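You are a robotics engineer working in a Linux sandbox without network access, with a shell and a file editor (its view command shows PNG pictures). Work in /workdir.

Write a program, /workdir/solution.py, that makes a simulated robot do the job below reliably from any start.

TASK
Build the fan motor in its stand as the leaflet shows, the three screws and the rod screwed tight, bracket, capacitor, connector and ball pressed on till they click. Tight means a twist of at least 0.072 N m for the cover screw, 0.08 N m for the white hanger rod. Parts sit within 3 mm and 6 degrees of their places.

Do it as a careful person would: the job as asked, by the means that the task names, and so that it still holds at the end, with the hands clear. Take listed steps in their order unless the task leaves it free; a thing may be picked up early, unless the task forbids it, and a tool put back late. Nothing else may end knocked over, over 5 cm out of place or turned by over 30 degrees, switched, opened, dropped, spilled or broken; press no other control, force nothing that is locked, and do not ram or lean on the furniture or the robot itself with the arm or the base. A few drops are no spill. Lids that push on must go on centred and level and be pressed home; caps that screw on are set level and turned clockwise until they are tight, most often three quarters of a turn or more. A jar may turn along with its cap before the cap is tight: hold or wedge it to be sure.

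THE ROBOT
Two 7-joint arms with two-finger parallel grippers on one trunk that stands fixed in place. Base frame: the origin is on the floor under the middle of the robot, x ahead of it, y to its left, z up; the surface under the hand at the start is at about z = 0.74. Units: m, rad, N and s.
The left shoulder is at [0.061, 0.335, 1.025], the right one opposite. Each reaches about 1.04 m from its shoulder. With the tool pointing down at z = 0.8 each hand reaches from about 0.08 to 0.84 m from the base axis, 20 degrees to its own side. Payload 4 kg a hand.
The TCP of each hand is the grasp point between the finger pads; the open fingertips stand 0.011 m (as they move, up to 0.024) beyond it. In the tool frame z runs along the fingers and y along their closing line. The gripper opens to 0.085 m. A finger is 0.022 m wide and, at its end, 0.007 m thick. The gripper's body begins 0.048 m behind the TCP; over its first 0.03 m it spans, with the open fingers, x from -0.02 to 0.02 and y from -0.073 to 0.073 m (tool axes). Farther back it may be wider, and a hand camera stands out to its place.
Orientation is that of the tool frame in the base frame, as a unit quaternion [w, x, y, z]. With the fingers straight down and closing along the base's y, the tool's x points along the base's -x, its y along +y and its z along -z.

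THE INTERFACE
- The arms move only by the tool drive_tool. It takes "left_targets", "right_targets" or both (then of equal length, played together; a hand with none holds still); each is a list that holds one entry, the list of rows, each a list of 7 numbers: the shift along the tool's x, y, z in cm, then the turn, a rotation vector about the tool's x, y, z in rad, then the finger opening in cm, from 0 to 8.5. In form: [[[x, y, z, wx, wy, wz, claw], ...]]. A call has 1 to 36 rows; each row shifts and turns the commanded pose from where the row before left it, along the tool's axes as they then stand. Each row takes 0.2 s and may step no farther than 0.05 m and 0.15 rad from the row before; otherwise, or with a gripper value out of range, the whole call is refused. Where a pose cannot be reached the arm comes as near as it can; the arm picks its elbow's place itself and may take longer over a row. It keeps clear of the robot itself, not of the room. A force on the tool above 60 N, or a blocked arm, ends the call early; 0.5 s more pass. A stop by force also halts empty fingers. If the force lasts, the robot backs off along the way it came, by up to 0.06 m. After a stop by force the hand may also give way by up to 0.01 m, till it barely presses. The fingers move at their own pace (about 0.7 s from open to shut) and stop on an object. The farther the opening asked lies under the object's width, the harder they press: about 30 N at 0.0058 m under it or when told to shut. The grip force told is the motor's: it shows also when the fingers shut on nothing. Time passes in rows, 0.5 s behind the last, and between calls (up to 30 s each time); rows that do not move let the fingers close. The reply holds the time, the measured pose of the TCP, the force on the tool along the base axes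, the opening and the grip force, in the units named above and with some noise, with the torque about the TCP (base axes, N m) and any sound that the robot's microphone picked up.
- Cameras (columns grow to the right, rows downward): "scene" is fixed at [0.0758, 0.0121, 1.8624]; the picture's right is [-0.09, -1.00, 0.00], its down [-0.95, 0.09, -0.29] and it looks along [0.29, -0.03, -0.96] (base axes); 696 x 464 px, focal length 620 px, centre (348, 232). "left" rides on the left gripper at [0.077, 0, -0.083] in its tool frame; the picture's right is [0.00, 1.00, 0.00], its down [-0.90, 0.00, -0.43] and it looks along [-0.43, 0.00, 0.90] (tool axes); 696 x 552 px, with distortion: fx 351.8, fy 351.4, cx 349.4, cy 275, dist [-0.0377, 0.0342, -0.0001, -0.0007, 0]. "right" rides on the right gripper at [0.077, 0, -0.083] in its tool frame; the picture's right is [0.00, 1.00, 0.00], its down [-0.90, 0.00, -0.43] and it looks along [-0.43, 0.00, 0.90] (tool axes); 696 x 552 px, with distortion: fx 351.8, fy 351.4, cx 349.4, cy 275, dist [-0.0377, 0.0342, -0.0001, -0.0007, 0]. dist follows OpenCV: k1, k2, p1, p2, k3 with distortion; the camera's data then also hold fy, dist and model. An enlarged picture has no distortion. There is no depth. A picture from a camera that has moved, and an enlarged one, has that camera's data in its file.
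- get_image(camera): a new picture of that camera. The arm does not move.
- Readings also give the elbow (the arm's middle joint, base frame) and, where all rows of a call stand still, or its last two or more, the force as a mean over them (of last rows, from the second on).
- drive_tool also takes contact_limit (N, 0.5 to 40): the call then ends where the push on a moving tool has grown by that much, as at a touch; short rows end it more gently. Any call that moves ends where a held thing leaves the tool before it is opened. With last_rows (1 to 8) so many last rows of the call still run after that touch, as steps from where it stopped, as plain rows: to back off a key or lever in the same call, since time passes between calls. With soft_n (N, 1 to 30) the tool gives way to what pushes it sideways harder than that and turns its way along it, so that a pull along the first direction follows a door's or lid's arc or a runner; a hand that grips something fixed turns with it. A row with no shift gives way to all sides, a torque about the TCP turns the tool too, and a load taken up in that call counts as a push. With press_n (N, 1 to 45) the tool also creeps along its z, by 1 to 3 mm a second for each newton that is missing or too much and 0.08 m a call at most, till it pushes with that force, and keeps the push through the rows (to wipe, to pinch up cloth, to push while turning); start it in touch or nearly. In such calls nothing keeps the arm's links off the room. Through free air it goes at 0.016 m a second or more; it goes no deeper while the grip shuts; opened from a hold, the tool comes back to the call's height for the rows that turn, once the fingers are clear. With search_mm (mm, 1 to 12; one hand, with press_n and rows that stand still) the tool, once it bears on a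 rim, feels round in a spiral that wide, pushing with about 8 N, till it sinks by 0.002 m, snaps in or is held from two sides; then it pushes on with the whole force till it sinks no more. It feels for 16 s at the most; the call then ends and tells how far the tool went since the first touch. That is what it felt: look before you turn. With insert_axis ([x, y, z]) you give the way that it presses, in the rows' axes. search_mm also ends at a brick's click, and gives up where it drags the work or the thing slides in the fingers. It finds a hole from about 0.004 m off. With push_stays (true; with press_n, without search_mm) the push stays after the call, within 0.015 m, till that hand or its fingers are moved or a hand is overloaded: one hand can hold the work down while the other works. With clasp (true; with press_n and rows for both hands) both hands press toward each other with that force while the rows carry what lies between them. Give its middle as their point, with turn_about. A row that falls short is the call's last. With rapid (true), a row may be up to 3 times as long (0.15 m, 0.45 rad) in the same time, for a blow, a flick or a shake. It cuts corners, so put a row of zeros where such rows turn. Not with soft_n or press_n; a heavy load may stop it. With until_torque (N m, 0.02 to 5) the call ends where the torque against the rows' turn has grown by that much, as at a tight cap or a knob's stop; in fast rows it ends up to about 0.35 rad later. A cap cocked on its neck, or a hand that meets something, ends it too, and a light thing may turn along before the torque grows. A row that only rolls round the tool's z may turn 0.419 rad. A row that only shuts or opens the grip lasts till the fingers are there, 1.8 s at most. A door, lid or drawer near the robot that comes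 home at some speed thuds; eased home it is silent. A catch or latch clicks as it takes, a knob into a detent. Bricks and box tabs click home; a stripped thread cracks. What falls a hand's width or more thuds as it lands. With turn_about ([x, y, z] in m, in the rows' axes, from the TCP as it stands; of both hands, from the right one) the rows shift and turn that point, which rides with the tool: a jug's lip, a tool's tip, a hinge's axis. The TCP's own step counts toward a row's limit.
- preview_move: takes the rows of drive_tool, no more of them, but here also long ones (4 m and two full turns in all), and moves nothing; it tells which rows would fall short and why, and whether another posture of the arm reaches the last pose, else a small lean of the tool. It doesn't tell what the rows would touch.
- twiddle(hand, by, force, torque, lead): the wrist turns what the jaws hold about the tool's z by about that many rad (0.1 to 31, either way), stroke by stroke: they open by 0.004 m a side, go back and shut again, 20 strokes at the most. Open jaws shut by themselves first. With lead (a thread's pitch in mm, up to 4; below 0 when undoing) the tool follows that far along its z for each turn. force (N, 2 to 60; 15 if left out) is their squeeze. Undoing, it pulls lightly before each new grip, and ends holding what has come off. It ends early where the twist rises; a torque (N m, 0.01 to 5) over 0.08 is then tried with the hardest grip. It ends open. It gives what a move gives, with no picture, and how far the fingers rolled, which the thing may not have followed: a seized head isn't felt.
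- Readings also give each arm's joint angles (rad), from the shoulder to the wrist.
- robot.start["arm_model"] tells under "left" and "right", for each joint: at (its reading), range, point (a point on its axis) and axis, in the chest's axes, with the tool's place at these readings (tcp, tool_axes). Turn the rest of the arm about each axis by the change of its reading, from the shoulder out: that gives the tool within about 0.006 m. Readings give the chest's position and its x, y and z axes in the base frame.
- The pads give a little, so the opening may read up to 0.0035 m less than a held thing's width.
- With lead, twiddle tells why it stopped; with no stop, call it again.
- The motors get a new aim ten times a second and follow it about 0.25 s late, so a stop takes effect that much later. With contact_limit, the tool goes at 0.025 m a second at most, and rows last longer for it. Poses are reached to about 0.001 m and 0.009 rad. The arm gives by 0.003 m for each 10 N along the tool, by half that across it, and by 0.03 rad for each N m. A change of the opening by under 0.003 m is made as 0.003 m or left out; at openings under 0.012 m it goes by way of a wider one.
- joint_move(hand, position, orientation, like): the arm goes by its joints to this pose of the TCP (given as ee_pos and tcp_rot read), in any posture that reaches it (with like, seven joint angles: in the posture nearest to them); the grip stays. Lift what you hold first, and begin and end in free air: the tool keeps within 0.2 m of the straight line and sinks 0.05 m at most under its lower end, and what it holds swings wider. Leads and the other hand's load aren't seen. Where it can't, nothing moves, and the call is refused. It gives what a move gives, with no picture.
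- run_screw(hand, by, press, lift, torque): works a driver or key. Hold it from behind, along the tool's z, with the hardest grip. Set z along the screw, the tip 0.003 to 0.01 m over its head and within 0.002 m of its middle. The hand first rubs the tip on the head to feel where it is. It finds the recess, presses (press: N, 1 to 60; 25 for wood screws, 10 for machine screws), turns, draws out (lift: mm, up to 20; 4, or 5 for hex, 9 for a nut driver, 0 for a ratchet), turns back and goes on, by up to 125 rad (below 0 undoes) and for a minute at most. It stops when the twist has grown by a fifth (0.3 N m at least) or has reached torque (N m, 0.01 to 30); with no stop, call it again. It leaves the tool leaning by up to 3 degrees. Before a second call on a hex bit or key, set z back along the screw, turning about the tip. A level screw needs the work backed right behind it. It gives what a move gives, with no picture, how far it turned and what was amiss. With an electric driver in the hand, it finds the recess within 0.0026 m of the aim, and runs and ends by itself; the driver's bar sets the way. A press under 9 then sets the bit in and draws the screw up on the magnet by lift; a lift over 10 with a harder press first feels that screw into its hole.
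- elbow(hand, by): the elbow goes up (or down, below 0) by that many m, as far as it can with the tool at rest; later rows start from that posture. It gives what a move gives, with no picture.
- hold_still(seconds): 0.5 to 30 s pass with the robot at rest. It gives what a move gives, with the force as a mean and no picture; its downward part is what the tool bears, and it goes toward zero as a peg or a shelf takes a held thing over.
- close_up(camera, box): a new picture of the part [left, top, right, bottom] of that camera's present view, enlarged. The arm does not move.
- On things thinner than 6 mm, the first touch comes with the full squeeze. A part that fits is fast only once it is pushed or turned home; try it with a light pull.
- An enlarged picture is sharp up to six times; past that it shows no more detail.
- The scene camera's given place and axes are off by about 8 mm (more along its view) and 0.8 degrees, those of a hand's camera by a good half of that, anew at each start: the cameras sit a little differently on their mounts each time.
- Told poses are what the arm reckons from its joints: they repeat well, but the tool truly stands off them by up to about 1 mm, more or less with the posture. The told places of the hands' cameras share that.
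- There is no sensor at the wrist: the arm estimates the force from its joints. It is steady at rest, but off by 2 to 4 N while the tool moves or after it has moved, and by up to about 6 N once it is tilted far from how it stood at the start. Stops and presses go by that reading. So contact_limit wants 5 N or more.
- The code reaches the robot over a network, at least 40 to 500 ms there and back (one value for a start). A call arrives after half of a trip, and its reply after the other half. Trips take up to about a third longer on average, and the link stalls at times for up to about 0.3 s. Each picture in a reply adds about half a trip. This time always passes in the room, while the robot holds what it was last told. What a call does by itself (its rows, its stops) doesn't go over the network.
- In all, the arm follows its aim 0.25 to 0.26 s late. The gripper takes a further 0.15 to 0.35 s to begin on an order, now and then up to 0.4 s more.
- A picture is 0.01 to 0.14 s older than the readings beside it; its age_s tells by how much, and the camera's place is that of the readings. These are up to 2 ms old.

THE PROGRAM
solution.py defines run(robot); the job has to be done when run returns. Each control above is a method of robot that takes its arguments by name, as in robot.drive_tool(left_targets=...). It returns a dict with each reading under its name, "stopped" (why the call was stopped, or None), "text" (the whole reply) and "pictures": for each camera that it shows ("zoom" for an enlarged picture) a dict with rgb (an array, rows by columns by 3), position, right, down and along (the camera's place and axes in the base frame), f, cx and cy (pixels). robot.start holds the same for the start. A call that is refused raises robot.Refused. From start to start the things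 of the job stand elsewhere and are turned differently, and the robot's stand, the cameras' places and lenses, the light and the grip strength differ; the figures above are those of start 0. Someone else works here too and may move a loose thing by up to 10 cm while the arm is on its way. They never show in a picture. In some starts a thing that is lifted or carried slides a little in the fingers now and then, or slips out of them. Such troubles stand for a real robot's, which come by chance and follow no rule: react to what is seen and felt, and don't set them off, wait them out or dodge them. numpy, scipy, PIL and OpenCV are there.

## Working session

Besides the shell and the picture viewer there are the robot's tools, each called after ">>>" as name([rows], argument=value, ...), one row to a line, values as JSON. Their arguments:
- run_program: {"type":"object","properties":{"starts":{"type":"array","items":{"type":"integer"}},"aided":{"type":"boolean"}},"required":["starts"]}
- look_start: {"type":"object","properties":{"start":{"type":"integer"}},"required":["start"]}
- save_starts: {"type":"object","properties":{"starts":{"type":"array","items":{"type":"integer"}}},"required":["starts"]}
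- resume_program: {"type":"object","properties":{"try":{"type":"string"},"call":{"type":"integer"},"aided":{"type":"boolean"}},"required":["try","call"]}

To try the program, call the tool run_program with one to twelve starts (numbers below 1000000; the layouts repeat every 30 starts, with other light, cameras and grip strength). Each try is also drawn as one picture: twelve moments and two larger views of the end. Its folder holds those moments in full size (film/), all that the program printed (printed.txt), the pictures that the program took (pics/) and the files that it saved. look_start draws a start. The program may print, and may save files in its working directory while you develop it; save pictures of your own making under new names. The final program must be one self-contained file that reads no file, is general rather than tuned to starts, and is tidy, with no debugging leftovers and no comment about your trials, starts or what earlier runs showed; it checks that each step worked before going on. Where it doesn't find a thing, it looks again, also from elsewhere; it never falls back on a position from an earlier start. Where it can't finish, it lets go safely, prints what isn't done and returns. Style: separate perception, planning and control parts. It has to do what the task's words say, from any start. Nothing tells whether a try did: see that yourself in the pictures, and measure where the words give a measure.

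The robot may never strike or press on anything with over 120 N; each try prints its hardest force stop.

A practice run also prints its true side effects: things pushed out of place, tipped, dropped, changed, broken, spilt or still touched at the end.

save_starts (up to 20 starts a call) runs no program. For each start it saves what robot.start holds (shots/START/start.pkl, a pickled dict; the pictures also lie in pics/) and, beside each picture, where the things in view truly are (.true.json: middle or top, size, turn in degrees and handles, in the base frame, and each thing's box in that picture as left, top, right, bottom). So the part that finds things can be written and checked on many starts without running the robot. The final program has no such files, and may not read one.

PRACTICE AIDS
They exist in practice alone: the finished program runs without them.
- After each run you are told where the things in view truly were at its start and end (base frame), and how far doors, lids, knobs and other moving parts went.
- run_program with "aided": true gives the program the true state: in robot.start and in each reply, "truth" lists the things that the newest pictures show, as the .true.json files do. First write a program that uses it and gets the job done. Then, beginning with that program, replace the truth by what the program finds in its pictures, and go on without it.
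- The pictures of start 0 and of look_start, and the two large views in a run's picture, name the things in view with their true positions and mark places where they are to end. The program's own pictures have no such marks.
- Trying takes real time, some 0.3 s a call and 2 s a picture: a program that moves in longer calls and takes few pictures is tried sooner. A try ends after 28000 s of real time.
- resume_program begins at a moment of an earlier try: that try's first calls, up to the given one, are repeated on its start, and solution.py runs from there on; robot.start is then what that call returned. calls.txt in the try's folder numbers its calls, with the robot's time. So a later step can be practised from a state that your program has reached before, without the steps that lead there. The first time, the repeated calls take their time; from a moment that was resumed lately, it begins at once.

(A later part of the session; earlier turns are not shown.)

```bash
cd /workdir && cat src/c_parts.py
```

```text
EAR_ANGLES = np.array([0, 120, 240]) * DEG
EAR_RADIUS = 78 * MM
BENCH_TOP = 0.74            # roughly; the stand is felt for the true heights
PLATE_HEIGHT, BOARD_HEIGHT, RIM_HEIGHT = 12 * MM, 8 * MM, 41 * MM


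def ears(bottom, top):
    return [Block((66, 86.4), (-8, 8), (bottom, top), at=upright((0, 0, 0), angle)) for angle in EAR_ANGLES]


def ear_edges(hole, height):
    sides = [segment((68, y, height), (82, y, height)) for y in (-8, 8)]
    return thrice(np.vstack([circle(hole, height, x=78)] + sides))


def lying(axis, angle, height, middle):
    """A way to rest: turned over about an axis, with its middle (mm up its own z) at that height."""
    R = turn(axis * angle * DEG)
    return Pose((height * Z - R @ Z * middle) * MM, R)


def pocket(near, far, half):
    walls = [((-half - 2, half + 2), (y, y + 2 * np.sign(y - other))) for y, other in ((near, far), (far, near))]
    walls += [((x, x + 2 * np.sign(x)), (near, far)) for x in (-half, half)]
    return [Block(xs, ys, (0, 9)) for xs, ys in walls]


LOWER_COVER = Shape(
    'lower cover',
    [Turned((0, -29), (68, -29), (68, 0), (63.1, 0), (63.1, -7), (55, -7), (44, -24), (22, -24), (22, -16),
            (18.7, -16), (18.7, -24), (0, -24)), Block((-95, 95), (-95, 95), (-41, -29))] + ears(-29, 0),
    edges=[circle(68, 0), circle(63.1, 0), ear_edges(2.06, 0)],
    paints=[('light', True, band(0, 65.5)), ('light', True, band(-24, 10, 33)), ('light', False, band(-29, 92))],
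    turns=3, lies=[Pose(Z * RIM_HEIGHT)])

BEARING = Shape(
    'bearing', [tube(7.5, 17.5, 0, 11)],
    edges=[circle(14.85, 11), circle(10.3, 11)],
    paints=[('blue', True, band(11, 12.7)), ('blue', False, band(11, 5, 20))], leans=20)

RING = Shape(
    'rotor ring', [tube(51, 62, 0, 14)],
    edges=[circle(61.5, 13.8), circle(51.1, 13.8)],
    paints=[('pale', True, band(14, 56.5)), ('pale', False, band(14, 25, 42))])

STATOR = Shape(
    'stator', [Turned((0, 0), (7.4, 0), (7.4, 8), (50, 8), (50, 26.4), (45, 30), (10, 30), (10, 33), (7.4, 33),
                      (7.4, 101), (6, 104), (0, 104))],
    edges=[circle(49.7, 26.4), circle(18, 30.4), circle(6, 104)], limbs=[(7.4, 36, 7.4, 100)],
    paints=[('copper', True, band(29, 24, 39)), ('copper', False, band(29, 14, 58)), ('pale', True, band(30, 14))],
    leans=29)

SPACER = Shape(
    'spacer', [tube(7.5, 10.8, 0, 10)],
    edges=[circle(10.55, 9.8), circle(7.75, 9.8), circle(10.7, 0.4)], limbs=[(10.75, 0.5, 10.75, 9.5)],
    paints=[('brass', True, band(10, 9.2)), ('brass', False, band(5, 17))],
    lies=[Pose(), lying(Y, 90, 10.8, 5)], leans=30)

UPPER_COVER = Shape(
    'upper cover', [Turned((11.3, 0), (67.7, 0), (67.7, 10.2), (62, 13.5), (46, 19.6), (22.5, 24), (22.5, 36.6),
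                           (11.3, 36.6))] + ears(0, 10.3),
    edges=[circle(67.45, 10.2), circle(45.8, 19.6), circle(39.8, 20.6), circle(11.3, 36.6), ear_edges(2.7, 10.3)],
    paints=[('pale', True, band(16, 55, 32)), ('brass', True, band(20, 43)), ('pale', False, band(10, 80))],
    turns=3)

SCREW = Shape(
    'screw', [Turned((0, 0), (1.9, 0), (2.3, 0.6), (2.3, 15), (4.4, 15), (4.4, 18.2), (3.6, 20), (0, 20))],
    edges=[circle(4.35, 15), circle(3.6, 20), circle(1.9, 0)], limbs=[(2.3, 1, 2.3, 15), (4.35, 15, 4.35, 18.4)],
    paints=[('steel', True, spots([0], [0], [2, 5, 8, 11, 14])), ('steel', True, band(17.5, 1.5)),
            ('steel', False, band(8, 8))],
    lies=[lying(Y, 81, 3.3, 10), Pose()], cues=(0.35, 2.5))

COLLAR = Shape(
    'collar', [tube(7.8, 10.8, 0, 18)],
    edges=[circle(10.65, 17.8), circle(8.1, 17.8), circle(10.7, 0.4)], limbs=[(10.75, 0.5, 10.75, 17.5)],
    paints=[('black', True, band(18, 9.2)), ('black', False, band(9, 19))],
    lies=[Pose(), lying(Y, 90, 10.8, 9)])

BRACKET = Shape(
    'bracket', [Block((-20, 20), (-38, 38), (0, 3)), tube(7.5, 11, 0, 14)] + pocket(17, 35, 17.6)
    + pocket(-17.5, -35, 14.6),
    edges=[circle(10.8, 14), circle(8.05, 14), frame((-19.7, 19.7), (-38, 38), 3.4), frame((-17.6, 17.6), (17, 35), 9),
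           frame((-14.6, 14.6), (-35, -17.5), 9)],
    paints=[('lime', True, spots([-15, 15], [-10, 0, 10], [3])), ('lime', True, spots([-8, 8], [-26, 26], [3])),
            ('lime', False, band(3, 48))],
    turns=1)

CAPACITOR = Shape(
    'capacitor', [Block((-17, 17), (-8, 8), (0, 26))],
    edges=[box_edges(16.8, 7.8, 0.3, 25.6)],
    paints=[('black', True, spots([-15, 0, 15], [-6, 6], [2, 24])), ('black', False, spots([-25], [0], [8, 13, 18])),
            ('black', False, spots([25], [0], [8, 13, 18]))],
    turns=2, lies=[Pose(), lying(X, 90, 8, 13)], leans=20)

CONNECTOR = Shape(
    'connector', [Block((-14, 14), (-8, 8), (0, 18))],
    edges=[box_edges(13.8, 7.8, 0.3, 17.6)] + [circle(2.2, 18, x, y) for x in (-9, 0, 9) for y in (-4, 4)],
    paints=[('blue', True, spots([-12.5, -4.5, 4.5, 12.5], [-5, 0, 5], [18])), ('blue', False, band(9, 24))],
    turns=2, lies=[Pose(), lying(X, 90, 8, 9)])

ROD = Shape(
    'rod', [Turned((7.5, 0), (14, 0), (14, 30), (10.9, 30), (10.9, 100), (9, 100), (9, 117), (7.9, 118), (0, 118),
                   (0, 25), (7.5, 25))],
    edges=[circle(7.9, 118), circle(10.9, 100), circle(14, 30), circle(14, 0)],
    limbs=[(10.9, 30, 10.9, 100), (14, 0, 14, 30)],
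    paints=[('grey', True, band(height, radius)) for height, radius in ((118, 5), (60, 8), (10, 11))]
    + [('grey', False, np.vstack([band(118, 22), band(0, 28)]))],
    lies=[Pose(), lying(Y, 92.5, 12.7, 59)])

BELL = Shape(
    'bell', [Turned((53, 0), (55, 0), (55, 8), (48.9, 43.6), (40, 52), (16, 56), (16, 70), (11.1, 70), (11.1, 52),
                    (46, 43))],
    edges=[circle(15.9, 70), circle(11.25, 70), circle(55, 0.5)], limbs=[(55, 8, 48.9, 43.6)],
    paints=[('pale', True, band(52, 25, 40)), ('pale', False, band(0, 75)), ('pale', False, band(70, 6))])

BALL = Shape(
    'ball', [Turned((9.2, 0), (17, 0), (23.4, 12), (23.4, 22), (9.2, 22))],
    edges=[circle(23.4, 22), circle(9.2, 22)],
    paints=[('black', True, band(22, 13, 20)), ('black', False, band(15, 32))])

STRIP = Shape(
    'screw strip', [Block((-12, 12), (-50, 50), (0, 7))],
    edges=[frame((-12, 12), (-50, 50), 7)] + [circle(2.8, 7, y=y) for y in (-35, 0, 35)],
    paints=[('brown', True, spots([-7, 7], ys, [7])) for ys in ([-47, -42], [42, 47])]
    + [('brown', False, spots([-20, 20], [-30, 0, 30], [0]))],
    turns=2)

DRIVER = Shape(
    'screwdriver', [Turned((0, -101), (2.7, -99), (2.7, 0), (12.5, 3), (12, 24), (16.3, 55), (17, 92), (10, 102), (0, 103)),
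                    Block((2, 21), (-21, 21), (-76, -67)), Block((2, 21), (-21, 21), (50, 75))],
    edges=[circle(12, 24), circle(17, 80)], limbs=[(2.7, -90, 2.7, 0), (12.5, 4, 12, 24), (12, 24, 16.3, 55), (16.3, 55, 17, 90)],
    paints=[('brass', True, spots([0], [-5, 5], [8, 16, 96])), ('black', True, spots([0], [-7, 7], [40, 55, 70]))],
    lies=[lying(Y, 88, 20, 0)])

LEAFLET = Shape('leaflet', [Block((0, 60), (-215, 215), (0, 300), at=Pose(R=turn(Y * 25 * DEG)), spacing=20)])

FULL_OPENING = 85 * MM
CAMERA_ON_TOOL = Pose([0.077, 0, -0.083], np.array([[0, 1, 0], [-0.9028, 0, -0.43], [-0.43, 0, 0.9028]]).T)
WRIST = Turned((0, -360), (48, -360), (48, -76), (0, -76), spacing=25)
HAND_CAMERA = Block((30, 105), (-25, 25), (-125, -68), spacing=14)


def finger_length(opening):
    """How far the fingertips stand beyond the TCP."""
    return np.interp(opening / MM, [0, 14, 20, 30, 40, 55, 70, 85], [23.8, 24.1, 24, 23.4, 22.4, 19.9, 16.1, 11]) * MM


@functools.lru_cache(None)
def gripper_shape(opening_mm):
    half, tip = opening_mm / 2, finger_length(opening_mm * MM) / MM
    span = max(64, half + 31)
    solids = [WRIST, HAND_CAMERA, Block((-20, 20), (-span, span), (-76, -48), spacing=14)]
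    for side in (-1, 1):
        solids += [Block((-11, 11), (side * half, side * (half + 7.5)), (tip - 9, tip), spacing=3),
                   Block((-11, 11), (side * half, side * (half + 14.5)), (tip - 35, tip - 9), spacing=5.5),
                   Block((-20, 20), (side * (half + 6), side * (half + 31)), (tip - 58, tip - 35), spacing=10),
                   Block((-20, 20), (side * (half + 6), side * span), (-48, tip - 58), spacing=14)]
    return Shape('gripper', solids)


def gripper(tool, opening):
    return Thing(gripper_shape(round(opening / MM)), tool)
```

```bash
cd /workdir && cat src/d_perception.py
```

```text
# ======================================================================================
# Perception
# ======================================================================================

# Spans of log(red / green), log(blue / green) and log brightness against the picture's median.
COLOURS = {
    'light': ((-0.4, 0.4), (-0.4, 0.4), (0.05, 9)),
    'pale': ((-0.13, 0.08), (-0.14, 0.2), (-0.15, 9)),
    'grey': ((-0.13, 0.14), (-0.25, 0.2), (-0.7, 9)),
    'black': ((-0.13, 0.09), (-0.1, 0.22), (-9, -0.25)),
    'blue': ((-9, -0.1), (0.3, 9), (-9, 9)),
    'brass': ((0.0, 0.38), (-9, -0.48), (-9, 9)),
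    'lime': ((-0.13, 0.1), (-0.6, 0.15), (-0.5, 9)),
    'copper': ((0.33, 9), (-9, 0), (-9, 9)),
    'brown': ((0.12, 0.45), (-0.4, 0), (-9, -0.26)),
    'green': ((-0.4, -0.13), (-0.2, 0.1), (-0.7, 0.7)),
}
COLOUR_BLUR = 0.03, 0.05, 0.1
LEAST_QUALITY, GOOD_QUALITY = 0.3, 0.65

# How far a thing may be expected to be off, along and about x, y and z.
LOOSE = (5 * MM, 5 * MM, 5 * MM, 0.3, 0.3, 0.3)
LEVEL = (5 * MM, 5 * MM, 0.05 * MM, 0.001, 0.001, 0.3)
BUILT_IN = (MM, MM, 0.01 * MM, 0.0005, 0.0005, 0.02)
HELD = (MM, MM, 0.01 * MM, 0.0005, 0.0005, 0.0005)
SPOTTED = (3 * MM, 3 * MM, 3 * MM, 0.05, 0.05, 0.05)


class View:
    """An enlarged picture with the place of its camera."""

    def __init__(self, picture, camera_error=Pose(), white=np.ones(3), hands=()):
        axes = np.array([picture['right'], picture['down'], picture['along']]).T
        self.told = Pose(picture['position'], orthonormal(axes))
        self.camera = self.told @ camera_error
        self.focal, self.centre = picture['f'], np.array([picture['cx'], picture['cy']]) - 0.5
        self.rgb = cv2.GaussianBlur(picture['rgb'].astype(np.float32), (0, 0), 0.9)
        self.size = np.array(self.rgb.shape[1::-1])
        self.white, self.hands = white, hands
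        self.explain([])

    def project(self, points):
        seen = self.camera.inv() @ points
        return seen[..., :2] / np.maximum(seen[..., 2:], 0.01) * self.focal + self.centre

    def inside(self, pixels):
        u, v = pixels[..., 0], pixels[..., 1]
        return (u > 2) & (v > 2) & (u < self.size[0] - 3) & (v < self.size[1] - 3)

    def pixel_size(self, point):
        return (self.camera.inv() @ point)[2] / self.focal

    def ground(self, pixels, height):
        rays = np.c_[(pixels - self.centre) / self.focal, np.ones(len(pixels))] @ self.camera.R.T
        return self.camera.p + rays * (height - self.camera.p[2]) / np.minimum(rays[:, 2:], -0.3)

    def colour(self, name):
        """How much each pixel is of that colour, from 0 to 1. Steel is what is greyer than its surroundings."""
        if name not in self.maps:
            red, green, blue = cv2.split(np.log((self.rgb + 8) / np.float32(self.white)))
            if name == 'steel':
                chroma = np.hypot(red - green, blue - green)
                around = cv2.medianBlur(np.uint8(np.minimum(chroma, 1) * 255), 71) / np.float32(255)
                share = np.clip(0.5 + (0.65 * around - chroma) / 0.06, 0, 1)
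            else:
                values = red - green, blue - green, green - np.median(green[::4, ::4])
                share = np.prod([np.clip(0.5 + np.minimum(value - low, high - value) / (2 * blur), 0, 1)
                                 for value, (low, high), blur in zip(values, COLOURS[name], COLOUR_BLUR)], 0)
            self.maps[name] = share * self.unexplained
        return self.maps[name]

    def explain(self, things):
        """Takes note of things in the view: they hide edges, and their colours are not those of other things."""
        self.blinds = [thing for thing in [*things, *self.hands] if self.inside(self.project(thing.skin)).any()]
        self.maps, self.unexplained = {}, np.ones(self.rgb.shape[:2], np.uint8)
        for thing in self.blinds:
            if thing.shape is not STRIP and thing not in self.hands:
                pixels, radius = self.project(thing.skin), int(3.5 * MM / self.pixel_size(thing.middle))
                for pixel in pixels[self.inside(pixels)].astype(int).tolist():
                    cv2.circle(self.unexplained, pixel, radius, 0, -1)

    def grain(self, blur):
        """The direction of the edges near each pixel, as the cosine and sine of twice its angle."""
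        blur = round(max(blur, 0.8), 1)
        if blur not in self.maps:
            light = np.log(self.rgb + 30)
            dx, dy = cv2.Sobel(light, -1, 1, 0, scale=1 / 8), cv2.Sobel(light, -1, 0, 1, scale=1 / 8)
            xx, yy, xy = (cv2.GaussianBlur(product.sum(2), (0, 0), blur) for product in (dx * dx, dy * dy, dx * dy))
            self.maps[blur] = np.dstack([xx - yy, 2 * xy]) / (xx + yy + 0.025 ** 2)[..., None]
        return self.maps[blur]

    def project_shifted(self, points, shifts):
        seen = np.float32(self.camera.inv() @ points) + np.float32(shifts @ self.camera.R)[:, None]
        return seen[..., :2] * (np.float32(self.focal) / np.maximum(seen[..., 2:], 0.01)) + np.float32(self.centre)

    def paint_score(self, shape, pose, shifts=np.zeros((1, 3))):
        """How well the colours agree with a thing at each of the shifts, from 0 to 1."""
        scores = []
        for name, shows, points in shape.coat(pose):
            pixels = self.project_shifted(pose @ points, shifts)
            share = sample(self.colour(name), pixels)
            scores.append(((share if shows else 1 - share) * self.inside(pixels)).mean(1))
        return np.prod(scores, axis=0) ** (2 / max(len(scores), 2))

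    def edge_score(self, shape, pose, shifts=np.zeros((1, 3)), slack=0.0):
        """The share of a thing's edges that the picture bears out, at each of the shifts."""
        points, directions = self.outline(shape, pose)
        if len(points) < 8:
            return np.zeros(len(shifts))
        du, dv = unit(self.project(points + directions * 0.1 * MM) - self.project(points)).T
        pixels = self.project_shifted(points, shifts)
        grain = sample(self.grain(slack / self.pixel_size(pose.p)), pixels)
        agreement = grain[..., 0] * (dv * dv - du * du) - grain[..., 1] * 2 * du * dv
        return (np.maximum(agreement, 0) ** 2 * self.inside(pixels)).mean(1)

    def outline(self, shape, pose):
        """Points and directions of the edges that this view can show of a thing."""
        edges = shape.outline(pose.inv() @ self.camera.p)
        points, directions = pose @ edges[:, :3], edges[:, 3:] @ pose.R.T
        clear = np.ones(len(points), bool)
        for blind in self.blinds:
            clear &= ~blind.hides(points, self.camera.p)
        return points[clear], directions[clear]

    def edge_offsets(self, points, directions, reach):
        """How far from each point, across its edge, the picture shows an edge."""
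        across = unit(np.cross(directions, points - self.camera.p))
        pixel = self.pixel_size(points.mean(0))
        reach = max(reach / pixel, 2)
        steps = np.arange(-int(reach) - 2, int(reach) + 3)
        pixels = self.project(points[:, None] + across[:, None] * steps[:, None] * pixel)
        profile = sample(self.rgb, pixels)
        slope = length(profile[:, 2:] - profile[:, :-2]) / (profile.mean((1, 2))[:, None] + 30)
        before, here, after = slope[:, :-2], slope[:, 1:-1], slope[:, 2:]
        merit = ((here >= before) & (here > after)) * here * np.exp(-(steps[2:-2] / reach) ** 2)
        best = np.arange(len(points)), merit.argmax(1)
        fine = 0.5 * (before[best] - after[best]) / np.minimum(before[best] - 2 * here[best] + after[best], -1e-6)
        weight = np.clip(merit[best] / 0.1 - 0.3, 0, 1) * self.inside(pixels).all(1)
        return (steps[2:-2][best[1]] + np.clip(fine, -1, 1)) * pixel, across, weight


def sample(image, pixels):
    flat = np.float32(pixels).reshape(-1, 2)
    rows = np.resize(flat, (len(flat) // 1024 + 1, 1024, 2))
    values = cv2.remap(image, rows, None, cv2.INTER_LINEAR, borderMode=cv2.BORDER_REPLICATE)
    return values.reshape(-1, *image.shape[2:])[:len(flat)].reshape(pixels.shape[:-1] + image.shape[2:])


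def fit(shape, pose, views, reach=2 * MM, leeway=LOOSE, axes=np.eye(3)):
    """Moves a thing till its edges lie on those in the views. The leeway says how far it may be
    expected to shift along and to turn about the axes."""
    start, stiffness = pose, (0.3 * MM / np.array(leeway)) ** 2
    for reach in np.geomspace(reach, 0.3 * MM, 7):
        middle = pose @ shape.middle
        rows, offsets, weights = [np.zeros((0, 6))], [[]], [[]]
        for view in views:
            points, directions = view.outline(shape, pose)
            if len(points):
                offset, across, weight = view.edge_offsets(points, directions, reach)
                rows.append(np.c_[across @ axes, np.cross(points - middle, across) @ axes])
                offsets.append(offset)
                weights.append(weight)
        rows, offsets, weights = np.vstack(rows), np.concatenate(offsets), np.concatenate(weights)
        back = np.r_[(start @ shape.middle - middle) @ axes, turn_vector(start.R @ pose.R.T) @ axes]
        step = np.zeros(6)
        for _ in range(4):
            trust = weights / (1 + ((offsets - rows @ step) / (reach / 3)) ** 2)
            step = np.linalg.solve(rows.T @ (rows * trust[:, None]) + np.diag(stiffness),
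                                   rows.T @ (trust * offsets) + stiffness * back)
        pose = pose.turned(turn(axes @ step[3:]), middle).shifted(axes @ step[:3])
    return pose


def evidence(shape, pose, views):
    return np.mean([view.edge_score(shape, pose)[0] for view in views])


def quality(shape, pose, views):
    """How well the views bear a thing out by its edges and its paints, from 0 to 1."""
    def merit(view):
        shown = len(view.outline(shape, pose)[0]) / max(len(shape.outline(pose.inv() @ view.camera.p)), 1)
        edges, paints = np.r_[view.edge_score(shape, pose), view.paint_score(shape, pose)] ** shape.cues
        return shown ** 0.5 * edges * (0.1 + 0.9 * paints)

    return np.mean([merit(view) for view in views])


def grid(low, high, step):
    x, y = np.meshgrid(*(np.arange(low[k], high[k] + step / 2, step) for k in (0, 1)), indexing='ij')
    return np.c_[x.ravel(), y.ravel(), np.zeros(x.size)]


def sightings(view, shape, floor, most, near=None, lies=None):
    """The likeliest places of a shape that rests at the floor's height: first by colour, then by edges."""
    corners = view.ground(view.size * np.array([[0, 0], [0, 1], [1, 0], [1, 1]]), floor)
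    coarse, fine = np.clip(shape.size / 5, 2 * MM, 6 * MM), max(0.7 * MM, shape.size / 50)
    low, high = (corners.min(0), corners.max(0)) if near is None else (near[0] - near[1], near[0] + near[1])
    places = grid(low, high, coarse) + Z * floor
    pixels, across = view.project(places), int(2.5 * shape.size / view.pixel_size(places.mean(0)))
    nearby = cv2.blur(view.colour(shape.paints[0][0]), (across, across))
    places = places[view.inside(pixels) & (sample(nearby, pixels) > 0.015)]
    nudges = grid(-coarse * np.ones(2), coarse * np.ones(2), fine)
    found = []
    for lie in (lies or shape.lies) if len(places) else ():
        period = 2 * np.pi if lie.tilt > 0.1 else 2 * np.pi / shape.turns if shape.turns else 0
        count = int(period * shape.size / (2 * coarse)) + 1
        yaws = np.arange(count) * period / count
        scores = np.array([view.paint_score(shape, upright((0, 0, 0), yaw) @ lie, places) for yaw in yaws])
        for _ in range(most):
            best = scores.max(0).argmax()
            place, fitness = places[best], scores[:, best].copy()
            if fitness.max() < 0.25:
                break
            scores[:, length(places - place) < max(0.8 * shape.size, 3 * coarse)] = 0
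            steps = int(coarse / fine) + 1 if period else 1
            trials = []
            for yaw in yaws[fitness >= 0.7 * fitness.max()]:
                for offset in ((np.arange(steps) + 0.5) / steps - 0.5) * period / count:
                    pose = upright(place, yaw + offset) @ lie
                    score = view.edge_score(shape, pose, nudges, fine / 2) + 0.3 * view.paint_score(shape, pose, nudges)
                    trials.append((score.max(), pose.shifted(nudges[score.argmax()])))
            found.append(max(trials, key=lambda trial: trial[0])[1])
    return found


def fitted(shape, start, views, reach, leeway=LOOSE, axes=np.eye(3)):
    pose = fit(shape, start, views, reach, leeway, axes)
    return Thing(shape, pose, quality(shape, pose, views))


def settle(shape, pose, views, bench):
    """Fits a loose thing: level on a board or on the bare bench, or leaning if that explains the views better."""
    pivot, footing = pose @ shape.paints[0][2].mean(0), Thing(shape, pose).footing
    sight = (pivot - views[0].camera.p) / (pivot - views[0].camera.p)[2]
    flatten = swing(footing.axis, Z)
    level, footing = pose.turned(flatten, pivot), footing.turned(flatten, pivot)
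    around = (pose @ shape.middle) * [1, 1, 0] + ring_points(shape.size + 3 * MM, bench, 2 * MM)
    bare = float(sample(views[0].colour('green'), views[0].project(around)).mean())
    floors = [bench + BOARD_HEIGHT] * (bare < 0.9) + [bench] * (bare > 0.2)
    best = finest(fitted(shape, level.shifted(sight * (floor - footing.p[2])), views, 2 * MM, LEVEL) for floor in floors)
    if shape.leans and 0.03 < best.quality < (0.8 if bare > 0.1 else 0.45):
        starts = [pose] + [level.turned(turn(heading(k * np.pi / 4) * shape.leans), pivot) for k in range(8)]
        tilted = finest(fitted(shape, start, views, 2 * MM) for start in starts)
        if tilted.quality > best.quality + 0.07:
            return tilted
    return best


def finest(things):
    return max(things, key=lambda thing: thing.quality, default=None)


def spot(shape, guess, views, reach, turns=()):
    """Finds a thing in mid-air or on other things. It is within reach of the guess, or of the guess after
    one of the turns."""
    shifts = np.array(list(itertools.product(np.linspace(-reach, reach, 13), repeat=3)))
    trials = []
    for vector in [0 * Z, *turns]:
        pose = guess.turned(turn(vector), guess @ shape.middle)
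        scores = sum(view.edge_score(shape, pose, shifts, reach / 12) for view in views)
        pose = fit(shape, pose.shifted(shifts[scores.argmax()]), views, reach / 5, SPOTTED)
        trials.append(Thing(shape, pose, evidence(shape, pose, views) - 0.06 * bool(trials)))
    return finest(trials)


def swings(axis):
    """The turns that a thing may have made between the pads."""
    return [axis * angle * DEG for angle in (-24, -12, 12, 24)]


def perched(shape, guess, views):
    """Finds a part that rests on the motor or its stand, maybe askew."""
    return spot(shape, guess, views, 9 * MM, [heading(k * np.pi / 2) * min(0.25, 5 * MM / shape.size) for k in range(4)])


def held_pose(thing, tool, own, side):
    """Where a thing is between the fingers. The hand's own view tells that best, but not whether the thing has
    slid along the fingers or swung between them. The view from the side does, if it is by more than a little."""
    shape, pose = thing.shape, thing.pose
    seen = spot(shape, pose, [own, side], 3 * MM)
    if seen.quality < GOOD_QUALITY:
        seen = max(seen, spot(shape, pose, [own, side], 7 * MM, swings(tool.R[:, 1])),
                   key=lambda trial: trial.quality + 0.04 * (trial is seen))
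    if seen.quality > LEAST_QUALITY:
        swung, slid = seen.pose.R @ pose.R.T, (seen.middle - thing.middle) @ tool.R
        if length(turn_vector(swung)) * shape.size > 0.8 * MM:
            pose = pose.turned(swung, thing.middle)
        pose = pose.shifted(tool.R @ (slid * [1, 1, abs(slid[2]) > 1.2 * MM]))
    return fit(shape, pose, [own], 1.2 * MM, HELD, tool.R)


def screw_head(screw, view):
    """Where a screw in the motor is, seen from above."""
    shifts = grid(-2.5 * MM * np.ones(2), 2.5 * MM * np.ones(2), 0.25 * MM)
    start = screw.shifted(shifts[view.edge_score(SCREW, screw, shifts, 0.15 * MM).argmax()])
    return fit(SCREW, start, [view], 0.5 * MM, BUILT_IN)


def likeness(screw, before, after):
    """How alike two views from one place show the cross in a screw's head: near 1 if it has not turned."""
    top = screw.p + Z * 20 * MM
    disc = np.vstack([ring_points(radius * MM, 0, 0.15 * MM) for radius in np.arange(0.6, 2.5, 0.2)])
    shifts = grid(-0.8 * MM * np.ones(2), 0.8 * MM * np.ones(2), 0.08 * MM)
    old = sample(before.rgb, before.project(top + disc)).mean(-1)
    new = sample(after.rgb, after.project_shifted(top + disc, shifts)).mean(-1)
    return np.max(unit(new - new.mean(1, keepdims=True)) @ unit(old - old.mean()))


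def looks_seated(thing, views):
    """Whether the views bear a part out where it is to be, and not better higher up or askew."""
    free = fit(thing.shape, thing.pose, views)
    astray = abs(free.p[2] - thing.pose.p[2]) > 1.8 * MM or free.tilt > 5 * DEG
    there, elsewhere = (evidence(thing.shape, pose, views) for pose in (thing.pose, free))
    return there > LEAST_QUALITY and not (astray and elsewhere > there + 0.12)


def recognise(views, shapes, bench, known):
    """The things of these shapes that the views show, beside the known ones. Large things come first, so
    that no part of one is taken for a small thing."""
    found = []
    for shape in sorted(set(shapes), key=lambda shape: -shape.size):
        count, others, candidates, chosen = shapes.count(shape), [*known, *found], [], []
        for view in views:
            view.explain(others)
        for lie in shape.lies:
            if len(chosen) == count and chosen[-1].quality > GOOD_QUALITY:
                break
            candidates += [settle(shape, pose, [view], bench) for view in views
                           for pose in sightings(view, shape, bench + BOARD_HEIGHT, count + 2, lies=[lie])
                           if possible(Thing(shape, pose), others)]
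            chosen = []
            for thing in sorted(candidates, key=lambda thing: -thing.quality):
                if len(chosen) < count and thing.quality > LEAST_QUALITY and possible(thing, others + chosen):
                    chosen.append(thing)
        found += chosen
    return found


def possible(thing, others):
    """Whether a thing can be where it seems to be. A screw only stands in its strip."""
    if thing.shape is SCREW and thing.pose.tilt < 0.5:
        if not any(other.shape is STRIP and other.distance(thing.pose.p) < 5 * MM for other in others):
            return False
    return not any(clash(thing, other) for other in others)


def clash(a, b):
    """Whether two things would take up the same room."""
    if a.shape is b.shape:
        return length(a.middle - b.middle) < 0.8 * a.shape.size
    if {a.shape, b.shape} == {SCREW, STRIP} or length(a.middle - b.middle) > a.shape.size + b.shape.size:
        return False
    small, large = sorted((a, b), key=lambda thing: thing.shape.size)
    above = small.middle + Z * np.arange(0, 0.06, 3 * MM)[:, None]
    return large.distance(above).min() < 0 or (large.distance(small.skin) < -MM).mean() > 0.15


def right_way_up(thing, view):
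    """The capacitor's larger line of print is the one nearer to its top."""
    if thing.shape is not CAPACITOR or not thing.fallen:
        return thing
    face = spots(np.arange(-13, 13, 0.25), [8], np.linspace(3, 23, 100))
    ink = sample(view.rgb[..., 1], view.project(thing.pose @ face)).reshape(-1, 100).std(0)
    rows = np.flatnonzero(ink > 0.5 * ink.max())
    if np.diff(rows, append=0).argmax() < len(rows) / 2:
        return thing
    return Thing(CAPACITOR, thing.pose.turned(turn(thing.pose.R[:, 1] * np.pi), thing.middle), thing.quality)


class Ground:
    """The top of the bench and of the boards near a thing: what does not show green is taken for a board."""

    def __init__(self, view, point, bench):
        self.bench, self.low = bench, point[:2] - 50 * MM
        cells = grid(self.low, self.low + 100 * MM, MM) + Z * (bench + BOARD_HEIGHT)
        bare = sample(view.colour('green'), view.project(cells)).reshape(101, 101) > 0.5
        self.gap = np.pad(ndimage.distance_transform_edt(ndimage.median_filter(bare, 3)), 1) * MM

    def distance(self, points):
        gap = self.gap[tuple(np.clip(np.round((points[:, :2] - self.low) / MM).astype(int) + 1, 0, 102).T)]
        above = points[:, 2] - self.bench - BOARD_HEIGHT
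        return np.minimum(np.where(gap > 0, np.hypot(gap, np.maximum(above, 0)), above), above + BOARD_HEIGHT)


class Level:
    """Level ground at the height of a point."""

    def __init__(self, point):
        self.height = point[2]

    def distance(self, points):
        return points[:, 2] - self.height


def find_stand(view, bench, near=None):
    """The lower cover, as a camera sees it that may sit some millimetres off its told place."""
    starts = [pose for guess in sightings(view, LOWER_COVER, bench, 2, near) for depth in range(-28, 29, 7)
              for pose in sightings(view, LOWER_COVER, bench + depth * MM, 1, (guess.p, 18 * MM))]
    stand = finest(fitted(LOWER_COVER, start, [view], 3 * MM, LOOSE[:3] + LEVEL[3:]) for start in starts)
    stand = stand and fitted(LOWER_COVER, stand.pose, [view], 1.2 * MM)
    if stand is None or stand.quality < GOOD_QUALITY or stand.pose.tilt > 3.5 * DEG:
        return None
    return stand.pose @ upright((0, 0, 0), wrap(stand.pose.yaw, EAR_ANGLES[1]) - stand.pose.yaw)


def calibrate(views, stands, rim=None):
    """How a camera sits off its told place, from where the lower cover seems to be in its views; and where
    that cover is. The height of the rim, if known, settles what the views leave open."""
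    marks = np.array([heading(angle) * EAR_RADIUS for angle in EAR_ANGLES])
    seen = [(view.camera.inv() @ stand) @ marks for view, stand in zip(views, stands)]

    def unpack(x):
        return Pose(x[:3], turn(x[3:6])), upright([x[6], x[7], rim or x[8]], x[9])

    def misses(x):
        error, cover = unpack(x)
        return np.concatenate([((view.told @ error) @ points - cover @ marks).ravel()
                               for view, points in zip(views, seen)] + [x[:6] * 0.01])

    result = least_squares(misses, np.r_[np.zeros(6), stands[0].p, stands[0].yaw], x_scale=MM)
    return *unpack(result.x), np.abs(result.fun).max()


def white_of(view, stand):
    """The colour that white has in a camera's pictures, from the lower cover's rim."""
    rim = np.median(sample(view.rgb, view.project(stand @ band(0, 65.5))), 0)
    return rim / rim[1]
```

```bash
cd /workdir && cat src/e_planning.py
```

```text
# ======================================================================================
# Planning
# ======================================================================================

class Failure(Exception):
    """A step did not work out."""


WRIST_TO_TCP, ARM_REACH, ARM_FOLDED = 0.3095, 0.712, 0.27


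class Linkage:
    """Kinematics of one arm."""

    def __init__(self, model, chest, side):
        self.chest, self.side, self.limits = chest, side, np.array(model['range'])
        self.at, self.points, self.axes = np.array(model['at']), np.array(model['point']), unit(np.array(model['axis']))
        self.shoulder = chest @ np.r_[self.points[0, :2], self.points[1, 2]]
        self.tool = Pose(model['tcp'], orthonormal(np.array(model['tool_axes']).T))

    def forward(self, joints):
        p, R, points, axes = self.chest.p, self.chest.R, [], []
        for point, axis, angle in zip(self.points, self.axes, joints - self.at):
            points.append(p + R @ point)
            axes.append(R @ axis)
            R = R @ turn(axis * angle)
            p = points[-1] - R @ point
        return Pose(p, R) @ self.tool, np.array(points), np.array(axes)

    def wrist(self, tool):
        """The way from the shoulder to the wrist."""
        return tool.p - tool.axis * WRIST_TO_TCP - self.shoulder

    def azimuth(self, point):
        return bearing_of(point - self.shoulder)

    def roll(self, tool):
        """How far the hand's camera is turned from the side away from the shoulder."""
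        return wrap(lean_and_bearing(tool)[1] - bearing_of(self.wrist(tool)))

    def spans(self, tool):
        return ARM_FOLDED < length(self.wrist(tool)) < ARM_REACH

    def posture(self, goal):
        """Joint angles that reach the goal with the elbow up, or None."""
        if not self.spans(goal):
            return None
        joints = np.array([-self.side * bearing_of(self.wrist(goal)), 0.5, 0, 1.6, 0, 1.1, -self.side * self.roll(goal)])
        for _ in range(20):
            pose, points, axes = self.forward(joints)
            error = np.r_[goal.p - pose.p, turn_vector(goal.R @ pose.R.T)]
            if length(error) < 3 * MM:
                return joints if np.all(np.abs(joints) < self.limits[:, 1] - 0.1) else None
            jacobian = np.vstack([np.cross(axes, pose.p - points).T, axes.T]) * [1, 1, 0, 1, 1, 1, 1]
            step = np.linalg.solve(jacobian.T @ jacobian + 1e-4 * np.eye(7), jacobian.T @ error)
            joints += step * min(1, 0.5 / np.abs(step).max())
        return None

    def reaches(self, *goals):
        return all(map(self.spans, goals)) and all(self.posture(goal) is not None for goal in goals)

    def drawn_in(self, tool):
        """The pose, brought towards the shoulder as far as the arm needs."""
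        wrist = self.wrist(tool)
        excess = np.hypot(*wrist[:2]) - np.sqrt(max((ARM_REACH - 5 * MM) ** 2 - wrist[2] ** 2, 0))
        return tool.shifted(-heading(bearing_of(wrist)) * max(excess, 0))

    def line(self, start, goal, step, turn_step=0.14):
        """Poses on the straight way to the goal, rolling the way that the wrist has room for."""
        (lean, bearing), (new_lean, new_bearing) = lean_and_bearing(start), lean_and_bearing(goal)
        roll = wrap(new_bearing - bearing)
        if abs(roll) > 0.3:
            roll = bearing_of(self.wrist(goal)) + self.roll(goal) - bearing_of(self.wrist(start)) - self.roll(start)
        shift, tip = goal.p - start.p, new_lean - lean
        count = int(max(length(shift) / step, (abs(roll) + length(tip)) / turn_step)) + 1
        weights = np.ones(count) if count < 3 else np.r_[0.4, np.ones(count), 0.4]
        return [Pose(start.p + t * shift, turn(lean + t * tip) @ pointing_down(Z, bearing + t * roll).R)
                for t in np.cumsum(weights) / weights.sum()]


class Scene:
    """What is known to be where."""

    def __init__(self):
        self.motor = None       # the lower cover's pose
        self.loose, self.fixtures, self.built = [], [], {}

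    @property
    def bench(self):
        return self.motor.p[2] - RIM_HEIGHT if self.motor else BENCH_TOP

    @property
    def things(self):
        return [*self.loose, *self.fixtures, *self.built.values()]

    def near(self, point, radius, but=None):
        return [thing for thing in self.things
                if thing is not but and length(thing.middle - point) < radius + thing.shape.size]

    def free_spots(self, shape, near, but=None):
        """Places on the boards with room round them, the best first."""
        spots_ = [self.motor.p * [1, 1, 0] + [x, y * side, self.bench + BOARD_HEIGHT] for side in (-1, 1)
                  for x in np.arange(-0.11, 0.11, 0.015) for y in np.arange(0.17, 0.42, 0.015)]
        others = [thing for thing in self.things if thing is not but]
        gaps = np.min([thing.distance(np.array(spots_) + Z * 7 * MM) for thing in others], axis=0) - shape.size
        merit = np.minimum(gaps, 0.045) - 0.08 * length(spots_ - near)
        return [spots_[k] for k in np.argsort(-merit) if gaps[k] > 0.01]


def room(points, things, enough=0.03):
    """The least distance of the points from the things, as far as it is less than enough."""
    for thing in things:
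        offsets = points - thing.middle
        near = points[np.einsum('ij,ij->i', offsets, offsets) < (thing.shape.size + max(enough, 0)) ** 2]
        if len(near):
            enough = min(enough, thing.distance(near).min())
    return enough


def crowding(gap, wanted):
    """The cost of having less room than wanted."""
    return 3 * max(0, 1 - gap / wanted) ** 2


def cheapest(options, judge):
    """The best of (cost, option) pairs. The judge gives a further cost and a result, or None for no good."""
    least, best = np.inf, None
    for cost, option in sorted(options, key=lambda pair: pair[0]):
        if cost >= least - 0.1:
            break
        verdict = judge(option)
        if verdict and cost + verdict[0] < least:
            least, best = cost + verdict[0], verdict[1]
    return least, best


def route(arm, start, goal, outline, things, floor):
    """Waypoints up, across and down for a hand whose outline, with what it holds, is given in its tool frame."""
    def clear(a, b, margin):
        way = arm.line(a, b, 15 * MM, 0.15)
        points = np.vstack([pose @ outline for pose in way])
        return all(map(arm.spans, way)) and points[:, 2].min() > floor + margin and room(points, things, margin) >= margin

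    ends = min(room(pose @ outline, things) for pose in (start, goal))
    for margin in (20 * MM, 8 * MM):
        for height in max(start.p[2], goal.p[2]) + np.array([0, 0.02, 0.04, 0.07, 0.1, 0.14, 0.19, 0.25, 0.32]):
            up, over = (arm.drawn_in(pose.shifted(Z * (height - pose.p[2]))) for pose in (start, goal))
            near = length((goal.p - start.p)[:2]) < 15 * MM and np.trace(goal.R.T @ start.R) > 2.97
            slight = min(ends - MM, 2 * MM)
            if clear(up, over, slight if near else margin) and clear(start, up, slight) and clear(over, goal, slight):
                return [pose for pose, last in ((up, start), (over, goal)) if length(pose.p - last.p) > MM] + [goal]
    raise Failure(f'there is no free way to {goal.p.round(3)}')


def viewpoint(arm, wish, outline, things, point, distance, slant):
    """A tool pose from which the hand's camera sees the point from that distance and slant; if it can be,
    with the camera on the side of the wished bearing."""
    azimuth = arm.azimuth(point)
    others = [thing for thing in things if thing.distance(point[None])[0] > 12 * MM]

    def judge(option):
        bearing, lean, farther = option
        eye = point + (distance + farther) * (heading(bearing) * np.sin(slant) + Z * np.cos(slant))
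        tool = pointing_down(Z, bearing)
        tool = leaning(tool.shifted(eye - tool @ CAMERA_ON_TOOL.p), azimuth + np.pi, lean, eye)
        seen = (tool @ CAMERA_ON_TOOL).inv() @ point
        if not arm.spans(tool) or not -0.45 < seen[1] / seen[2] < 0.33 or abs(seen[0] / seen[2]) > 0.5:
            return None
        if room(tool @ outline, things) < 15 * MM or not arm.reaches(tool):
            return None
        return 2 * any(thing.hides(point[None], eye)[0] for thing in others), tool

    bearings = [wish] + [azimuth + k * 30 * DEG for k in range(-5, 6)]
    options = [(1.5 * abs(wrap(bearing - wish)) + 2 * lean + 12 * farther, (bearing, lean, farther))
               for bearing in bearings for lean in np.arange(0, 41, 8) * DEG for farther in (0, 0.03, 0.07, 0.12)]
    tool = cheapest(options, judge)[1]
    if tool is None:
        raise Failure(f'{point.round(3)} cannot be looked at')
    return tool


# A way to take a thing that rests in one of its lies. Figures are in mm, in the frame of its footing: the
# width between the pads, the heights that the fingertips may have, the point between them and its shifts
# along the pads, and the bearings of the camera's side in degrees.
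Hold = namedtuple('Hold', 'width tips centre shifts bearings leans', defaults=[(0, 0), (0,), range(0, 360, 15), 30])
Grasp = namedtuple('Grasp', 'hand tool width opening')

ACROSS_X, ACROSS_Y = (90, 270), (0, 180)

# Holds with which an upright part can be put into the motor.
WORKING_HOLDS = {
    BEARING: [Hold(35, (2.5, 4.5, 7))],
    RING: [Hold(11, (1.5,), 56.5 * heading((k + 90) * DEG)[:2], bearings=(k, k + 180), leans=0) for k in range(0, 360, 20)],
    STATOR: [Hold(14.8, (62, 72), leans=50)],
    SPACER: [Hold(21.5, (1.8, 3.5, 5.5), leans=40)],
    UPPER_COVER: [Hold(45, (25.5, 28))],
    SCREW: [Hold(8.8, (12.5,), leans=0)],
    COLLAR: [Hold(21.5, (5, 8, 11), shifts=(0, -6, 6))],
    BRACKET: [Hold(21.6, (4.5, 7), bearings=[k + j for k in ACROSS_X for j in (0, -15, 15, -30, 30)])],
    CAPACITOR: [Hold(34, (10, 14), bearings=ACROSS_X, shifts=(0, -5, 5))],
    CONNECTOR: [Hold(28, (8.5, 11), bearings=ACROSS_X, shifts=(0, -5, 5))],
    ROD: [Hold(21.8, (72,))],
    BELL: [Hold(32, (58, 61))],
    BALL: [Hold(46.8, (8, 12))],
}

# Holds by the foot of a lying part, which leave its top free for the other hand.
PASSING_HOLDS = {
    SCREW: [Hold(5, (0.7,), (-13, 0), bearings=ACROSS_Y, leans=0)],
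    CAPACITOR: [Hold(34, (3, 5, 8), (0, 14), bearings=ACROSS_X, leans=30)],
}

# Holds that only serve to lay a part down where there is more room; upright and lying.
SHIFTING_HOLDS = {
    (SCREW, True): [Hold(8.8, (0.7, 2.5), (x, 0), bearings=ACROSS_Y, leans=10) for x in (0, 8, 15)]
    + [Hold(20, (0.7,), bearings=ACROSS_X, shifts=(0, -7, 7), leans=10)],
    (CAPACITOR, True): [Hold(34, (3, 8, 11), bearings=ACROSS_X, shifts=(0, -10, 10, -16, 16)),
                        Hold(26, (3, 8, 11), bearings=ACROSS_Y, shifts=(0, -10, 10, -18, 18))],
    (CAPACITOR, False): [Hold(16, (12, 18), bearings=ACROSS_Y, shifts=(0, -10, 10))],
    (CONNECTOR, False): [Hold(16, (8, 12), bearings=ACROSS_Y, shifts=(0, -10, 10))],
    (BRACKET, False): [Hold(39.4, (1.5,), (0, y), bearings=ACROSS_X) for y in (0, -25, 25)],
}


def tool_poses(holds, footing):
    """All tool poses that the holds allow, with their costs and widths."""
    for hold in holds:
        width, leans = hold.width * MM, range(-hold.leans, hold.leans + 1, 10)
        for (rank, tips), shift, bearing, lean in itertools.product(enumerate(hold.tips), hold.shifts, hold.bearings, leans):
            contact = np.r_[hold.centre, tips + 4] * MM + heading(bearing * DEG) * shift * MM
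            tool = pointing_down(contact + Z * (finger_length(width) - 4 * MM), bearing * DEG)
            tool = footing @ leaning(tool, bearing * DEG, lean * DEG, contact)
            yield 0.3 * rank + 0.08 * abs(shift) + 0.05 * abs(lean) + 1.2 * angle_between(tool.axis, -Z), tool, width


def plan_grasp(hands, thing, holds, scene, ground, sequel):
    """The best grasp of a thing. The sequel gives the cost of going on from a grasp, or None."""
    others = scene.near(thing.middle, 0.2, but=thing)

    def judge(grasp):
        hand, tool, width, opening = grasp
        if not hand.arm.spans(tool):
            return None
        wide, shut = gripper(tool, opening).skin, gripper(tool, width + 2 * MM).skin
        sunk = wide + tool.axis * (finger_length(width) - finger_length(opening))
        if ground.distance(sunk).min() < 0.4 * MM or room(shut, [thing], MM) < -0.4 * MM:
            return None
        gap = room(np.vstack([wide, shut]), others, 6 * MM)
        if gap > 0.8 * MM:
            gap = room(np.vstack([wide + Z * lift * MM for lift in (0, 5, 12, 24, 45)]), [thing, *others], gap)
        if gap < 0.8 * MM or not hand.arm.reaches(tool, above(tool, thing)):
            return None
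        further = sequel(grasp)
        return None if further is None else (further + crowding(gap, 5 * MM), grasp)

    options = [(cost + 0.25 * abs(hand.arm.roll(tool)) + 0.4 * narrow + hand.reluctance(thing.middle),
                Grasp(hand, tool, width, width + play * MM))
               for cost, tool, width in tool_poses(holds, thing.footing) for hand in hands
               for narrow, play in enumerate((14, 8, 4.5))]
    return cheapest(options, judge)[1]


def above(tool, thing):
    """The pose from which the fingers go down over a thing, and to which they lift it."""
    return tool.shifted(Z * max(thing.skin[:, 2].max() + 0.035 - tool.p[2], 0.03))


def plan_setting(arm, carried, opening, seat, things, rise, slack, turns, now=None):
    """The best tool pose for putting a part on its seat, given its pose in the tool. The part comes down from
    that rise, and the fingers may be stopped as far above as the slack."""
    def judge(tool):
        if not arm.spans(tool):
            return None
        outline = gripper(tool, opening).skin
        gap = room(np.vstack([outline + Z * lift for lift in np.linspace(slack, rise, 4)]), things, 3 * MM)
        if gap < -0.3 * MM or not arm.reaches(tool, tool.shifted(Z * rise)):
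            return None
        return crowding(gap + MM, 4 * MM), tool

    yaws = np.arange(turns or 18) * 2 * np.pi / (turns or 18)
    tools = [seat @ upright((0, 0, 0), yaw) @ carried.inv() for yaw in yaws]
    if now:
        tools = sorted(tools, key=lambda tool: -np.trace(tool.R.T @ now.R))[:1]
    return cheapest([(0.25 * abs(arm.roll(tool)), tool) for tool in tools], judge)


def plan_meeting(giver, taker, scene, fits):
    """Where one hand shows the top of a part to the other, each leaning to its own side; and the taker's
    pose in the part's frame. The taker closes across the giver's fingers, if the part allows."""
    shape, carried, width = giver.load
    hold, things = WORKING_HOLDS[shape][0], scene.things
    inward = carried.inv().axis * [1, 1, 0]
    taken_width = hold.width * MM
    origin = Z * (hold.tips[0] * MM + finger_length(taken_width))
    bearings = np.array(hold.bearings) * DEG if shape.turns else bearing_of(inward) + np.array([-1, 1]) * np.pi / 2

    def judge(option):
        spot, towards, lean, bearing = option
        top = heading(towards) * np.sin(lean) + Z * np.cos(lean)
        fingers = heading(towards) * np.cos(lean) - Z * np.sin(lean)
        R = np.c_[fingers, np.cross(top, fingers), top] @ turn(-Z * bearing_of(inward))
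        part, grip = Pose(spot - R @ shape.middle, R), pointing_down(origin, bearing)
        showing, taking = part @ carried.inv(), part @ grip
        if not (giver.arm.spans(showing) and taker.arm.spans(taking)):
            return None
        giving, outline = gripper(showing, width + 8 * MM), gripper(taking, taken_width + 10 * MM).skin
        gap = room(np.vstack([giving.skin, outline]), things, 0.04)
        if gap < 0.02 or room(outline, [giving], MM) < 0 or outline[:, 2].min() < scene.bench + 0.04:
            return None
        if not (giver.arm.reaches(showing) and taker.arm.reaches(taking, *backed_off(taking))) or not fits(grip):
            return None
        return crowding(gap, 0.04) + 0.25 * (abs(giver.arm.roll(showing)) + abs(taker.arm.roll(taking))), (showing, grip)

    spots_ = [scene.motor.p + [x, y, z] for x in (-0.1, -0.03, 0.04) for y in (-0.3, -0.2, 0.2) for z in (0.04, 0.08, 0.13)]
    options = [(12 * (spot[2] - scene.bench) + 3 * abs(spot[1]) + abs(swerve) + 2 * abs(lean - 45) * DEG,
                (spot, taker.side * np.pi / 2 + swerve, lean * DEG, bearing))
               for spot in spots_ for swerve in (0, -0.4, 0.4) for lean in (45, 35, 55) for bearing in bearings]
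    return cheapest(options, judge)[1]


def backed_off(taking):
    """Two poses from which the taker looks at a part that is shown to it; it goes in from the second."""
    return taking @ Pose([-0.05, 0, -0.06]), taking @ Pose([0, 0, -0.035])


# How fingertips push on a part in the motor: their opening and the height of the part's top, in mm.
PUSHES = {BEARING: (18, 11), STATOR: (0, 104), SPACER: (17.5, 10), UPPER_COVER: (26, 36.6), SCREW: (0, 20),
          COLLAR: (17.5, 18), BRACKET: (25, 3), CAPACITOR: (0, 26), CONNECTOR: (0, 18), ROD: (0, 118), BALL: (20, 22)}


def plan_push(hands, step, scene):
    """The hand that sets its fingertips on a seated part, its pose there, its opening and the rise it starts from."""
    opening, top = np.array(PUSHES[step.shape]) * MM
    carried = pointing_down(Z * (top + finger_length(opening)), np.pi / 2).inv()
    rise = max(depth_of(step) - top, step.entry * MM) + 8 * MM
    for hand in hands:
        tool = plan_setting(hand.arm, carried, opening, scene.built[step.name].pose, scene.things, rise, MM, 0)[1]
        if tool:
            return hand, tool, opening, rise
    raise Failure(f'the {step.name} is out of reach')


SCREW_PITCH, ROD_PITCH = 0.8 * MM, 1.5 * MM
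WRIST_ROLL = 2.8


def plan_screw_strokes(hands, screw, motor):
    """The hand that turns a screw, how far beside its TCP it holds the head, and the bearings between which
    it turns. In long strokes the head is held near the pads' edge, so that they stay clear of the cover's dome."""
    def judge(option):
        hand, offset, middle = option
        roll = hand.arm.roll(screw_tool(screw, offset, middle, 0))
        first, last = middle + min(np.pi / 2, WRIST_ROLL - roll), middle - min(np.pi / 2, WRIST_ROLL + roll)
        if not hand.arm.reaches(*(screw_tool(screw, offset, b, 0.025) for b in (first, middle, last))):
            return None
        return last - first + np.pi, (hand, offset, first, middle, last)

    outward = bearing_of(screw.p - motor.p)
    plan = cheapest([(0.5 * rank + length(screw.p - hand.arm.shoulder), (hand, offset, middle))
                     for rank, hand in enumerate(hands)
                     for offset, middle in ((-6.5 * MM, outward), (6.5 * MM, outward + np.pi))], judge)[1]
    if not plan:
        raise Failure('the screw is out of reach')
    return plan


def screw_tool(screw, offset, bearing, lift):
    """The tool pose with its fingertips that far above the underside of a seated screw's head."""
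    return pointing_down(screw.p - heading(bearing) * offset + Z * (15 * MM + finger_length(9 * MM) + lift), bearing)


def plan_rod_turning(hands, rod, bracket, things):
    """The hand that turns the rod with its pose, and the hand that holds the bracket's end with its pose."""
    def judge(option):
        turner, holder, tilt, flip = option
        turning = pointing_down(rod.p + Z * 0.108, turner.arm.azimuth(rod.p))
        contact, towards = np.array([0, holder.side * 28, 6]) * MM, holder.side * np.pi / 2
        holding = bracket @ leaning(pointing_down(contact + Z * 16 * MM, towards + flip), towards, tilt, contact)
        waiting = holding @ Pose(-Z * 0.05)
        gap = room(np.vstack([gripper(pose, 56 * MM).skin for pose in (holding, waiting)]), things, 5 * MM)
        if gap < 2 * MM or not turner.arm.reaches(turning.shifted(Z * 0.04)) or not holder.arm.reaches(holding, waiting):
            return None
        return crowding(gap, 5 * MM), (turner, turning, holder, holding)

    plan = cheapest([(4 * length(rod.p - turner.arm.shoulder) + flip / 2 + abs(tilt - 60) * DEG,
                      (turner, holder, tilt * DEG, flip))
                     for turner, holder in (hands, hands[::-1]) for tilt in (60, 50, 70) for flip in (0, np.pi)], judge)[1]
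    if not plan:
        raise Failure('the rod is out of reach')
    return plan


# A step of the leaflet. The part is set on its mate, at that offset (mm); it enters at the height of the
# mouth, counts as in when it stops within the entry above its seat, and the fingers may stop it that high.
Step = namedtuple('Step', 'name shape mate offset mouth entry finish')


def leaflet_steps():
    screws = [Step(f'screw {k + 1}', SCREW, 'upper cover', (*(EAR_RADIUS / MM * heading(angle))[:2], -4.7), 10.3, 7.5,
                   'tighten screw') for k, angle in enumerate(EAR_ANGLES)]
    return [
        Step('lower bearing', BEARING, 'lower cover', (0, 0, -23.5), -16, 6, None),
        Step('rotor ring', RING, 'lower cover', (0, 0, -7), 0, 8, None),
        Step('stator', STATOR, 'lower bearing', (0, 0, 2.5), 23, 2.5, None),
        Step('spacer', SPACER, 'stator', (0, 0, 33), 104, 2.5, None),
        Step('upper bearing', BEARING, 'stator', (0, 0, 43), 104, 2.5, None),
        Step('upper cover', UPPER_COVER, 'lower cover', (0, 0, 0), 72, 2.5, None),
        *screws,
        Step('collar', COLLAR, 'stator', (0, 0, 54), 104, 2, None),
        Step('bracket', BRACKET, 'stator', (0, 0, 72), 104, 4, 'snap'),
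        Step('capacitor', CAPACITOR, 'bracket', (0, 26, 3), 9, 4, 'snap'),
        Step('connector', CONNECTOR, 'bracket', (0, -26, 3), 9, 4, 'snap'),
        Step('rod', ROD, 'stator', (0, 0, 87), 104, 12, 'tighten rod'),
        Step('bell', BELL, 'rod', (0, 0, -23), 118, 18, None),
        Step('ball', BALL, 'rod', (0, 0, 100), 118, 6, 'snap'),
    ]


def seat_of(step, scene):
    """Where a part is to end: under the place where it enters its mate, and square with the motor."""
    mate = scene.built[step.mate]
    x, y, z = np.array(step.offset) * MM
    mouth = mate.pose @ np.array([x, y, step.mouth * MM])
    return upright([*mouth[:2], mate.pose.p[2] + z], mate.pose.yaw if mate.shape.turns else scene.motor.yaw)


def depth_of(step):
    """How far a part goes in."""
    return (step.mouth - step.offset[2]) * MM


def rise_of(step):
    """How far above its seat a part waits, and is looked at, before it goes in."""
    return depth_of(step) + (14 if step.shape is SCREW else 8) * MM
```

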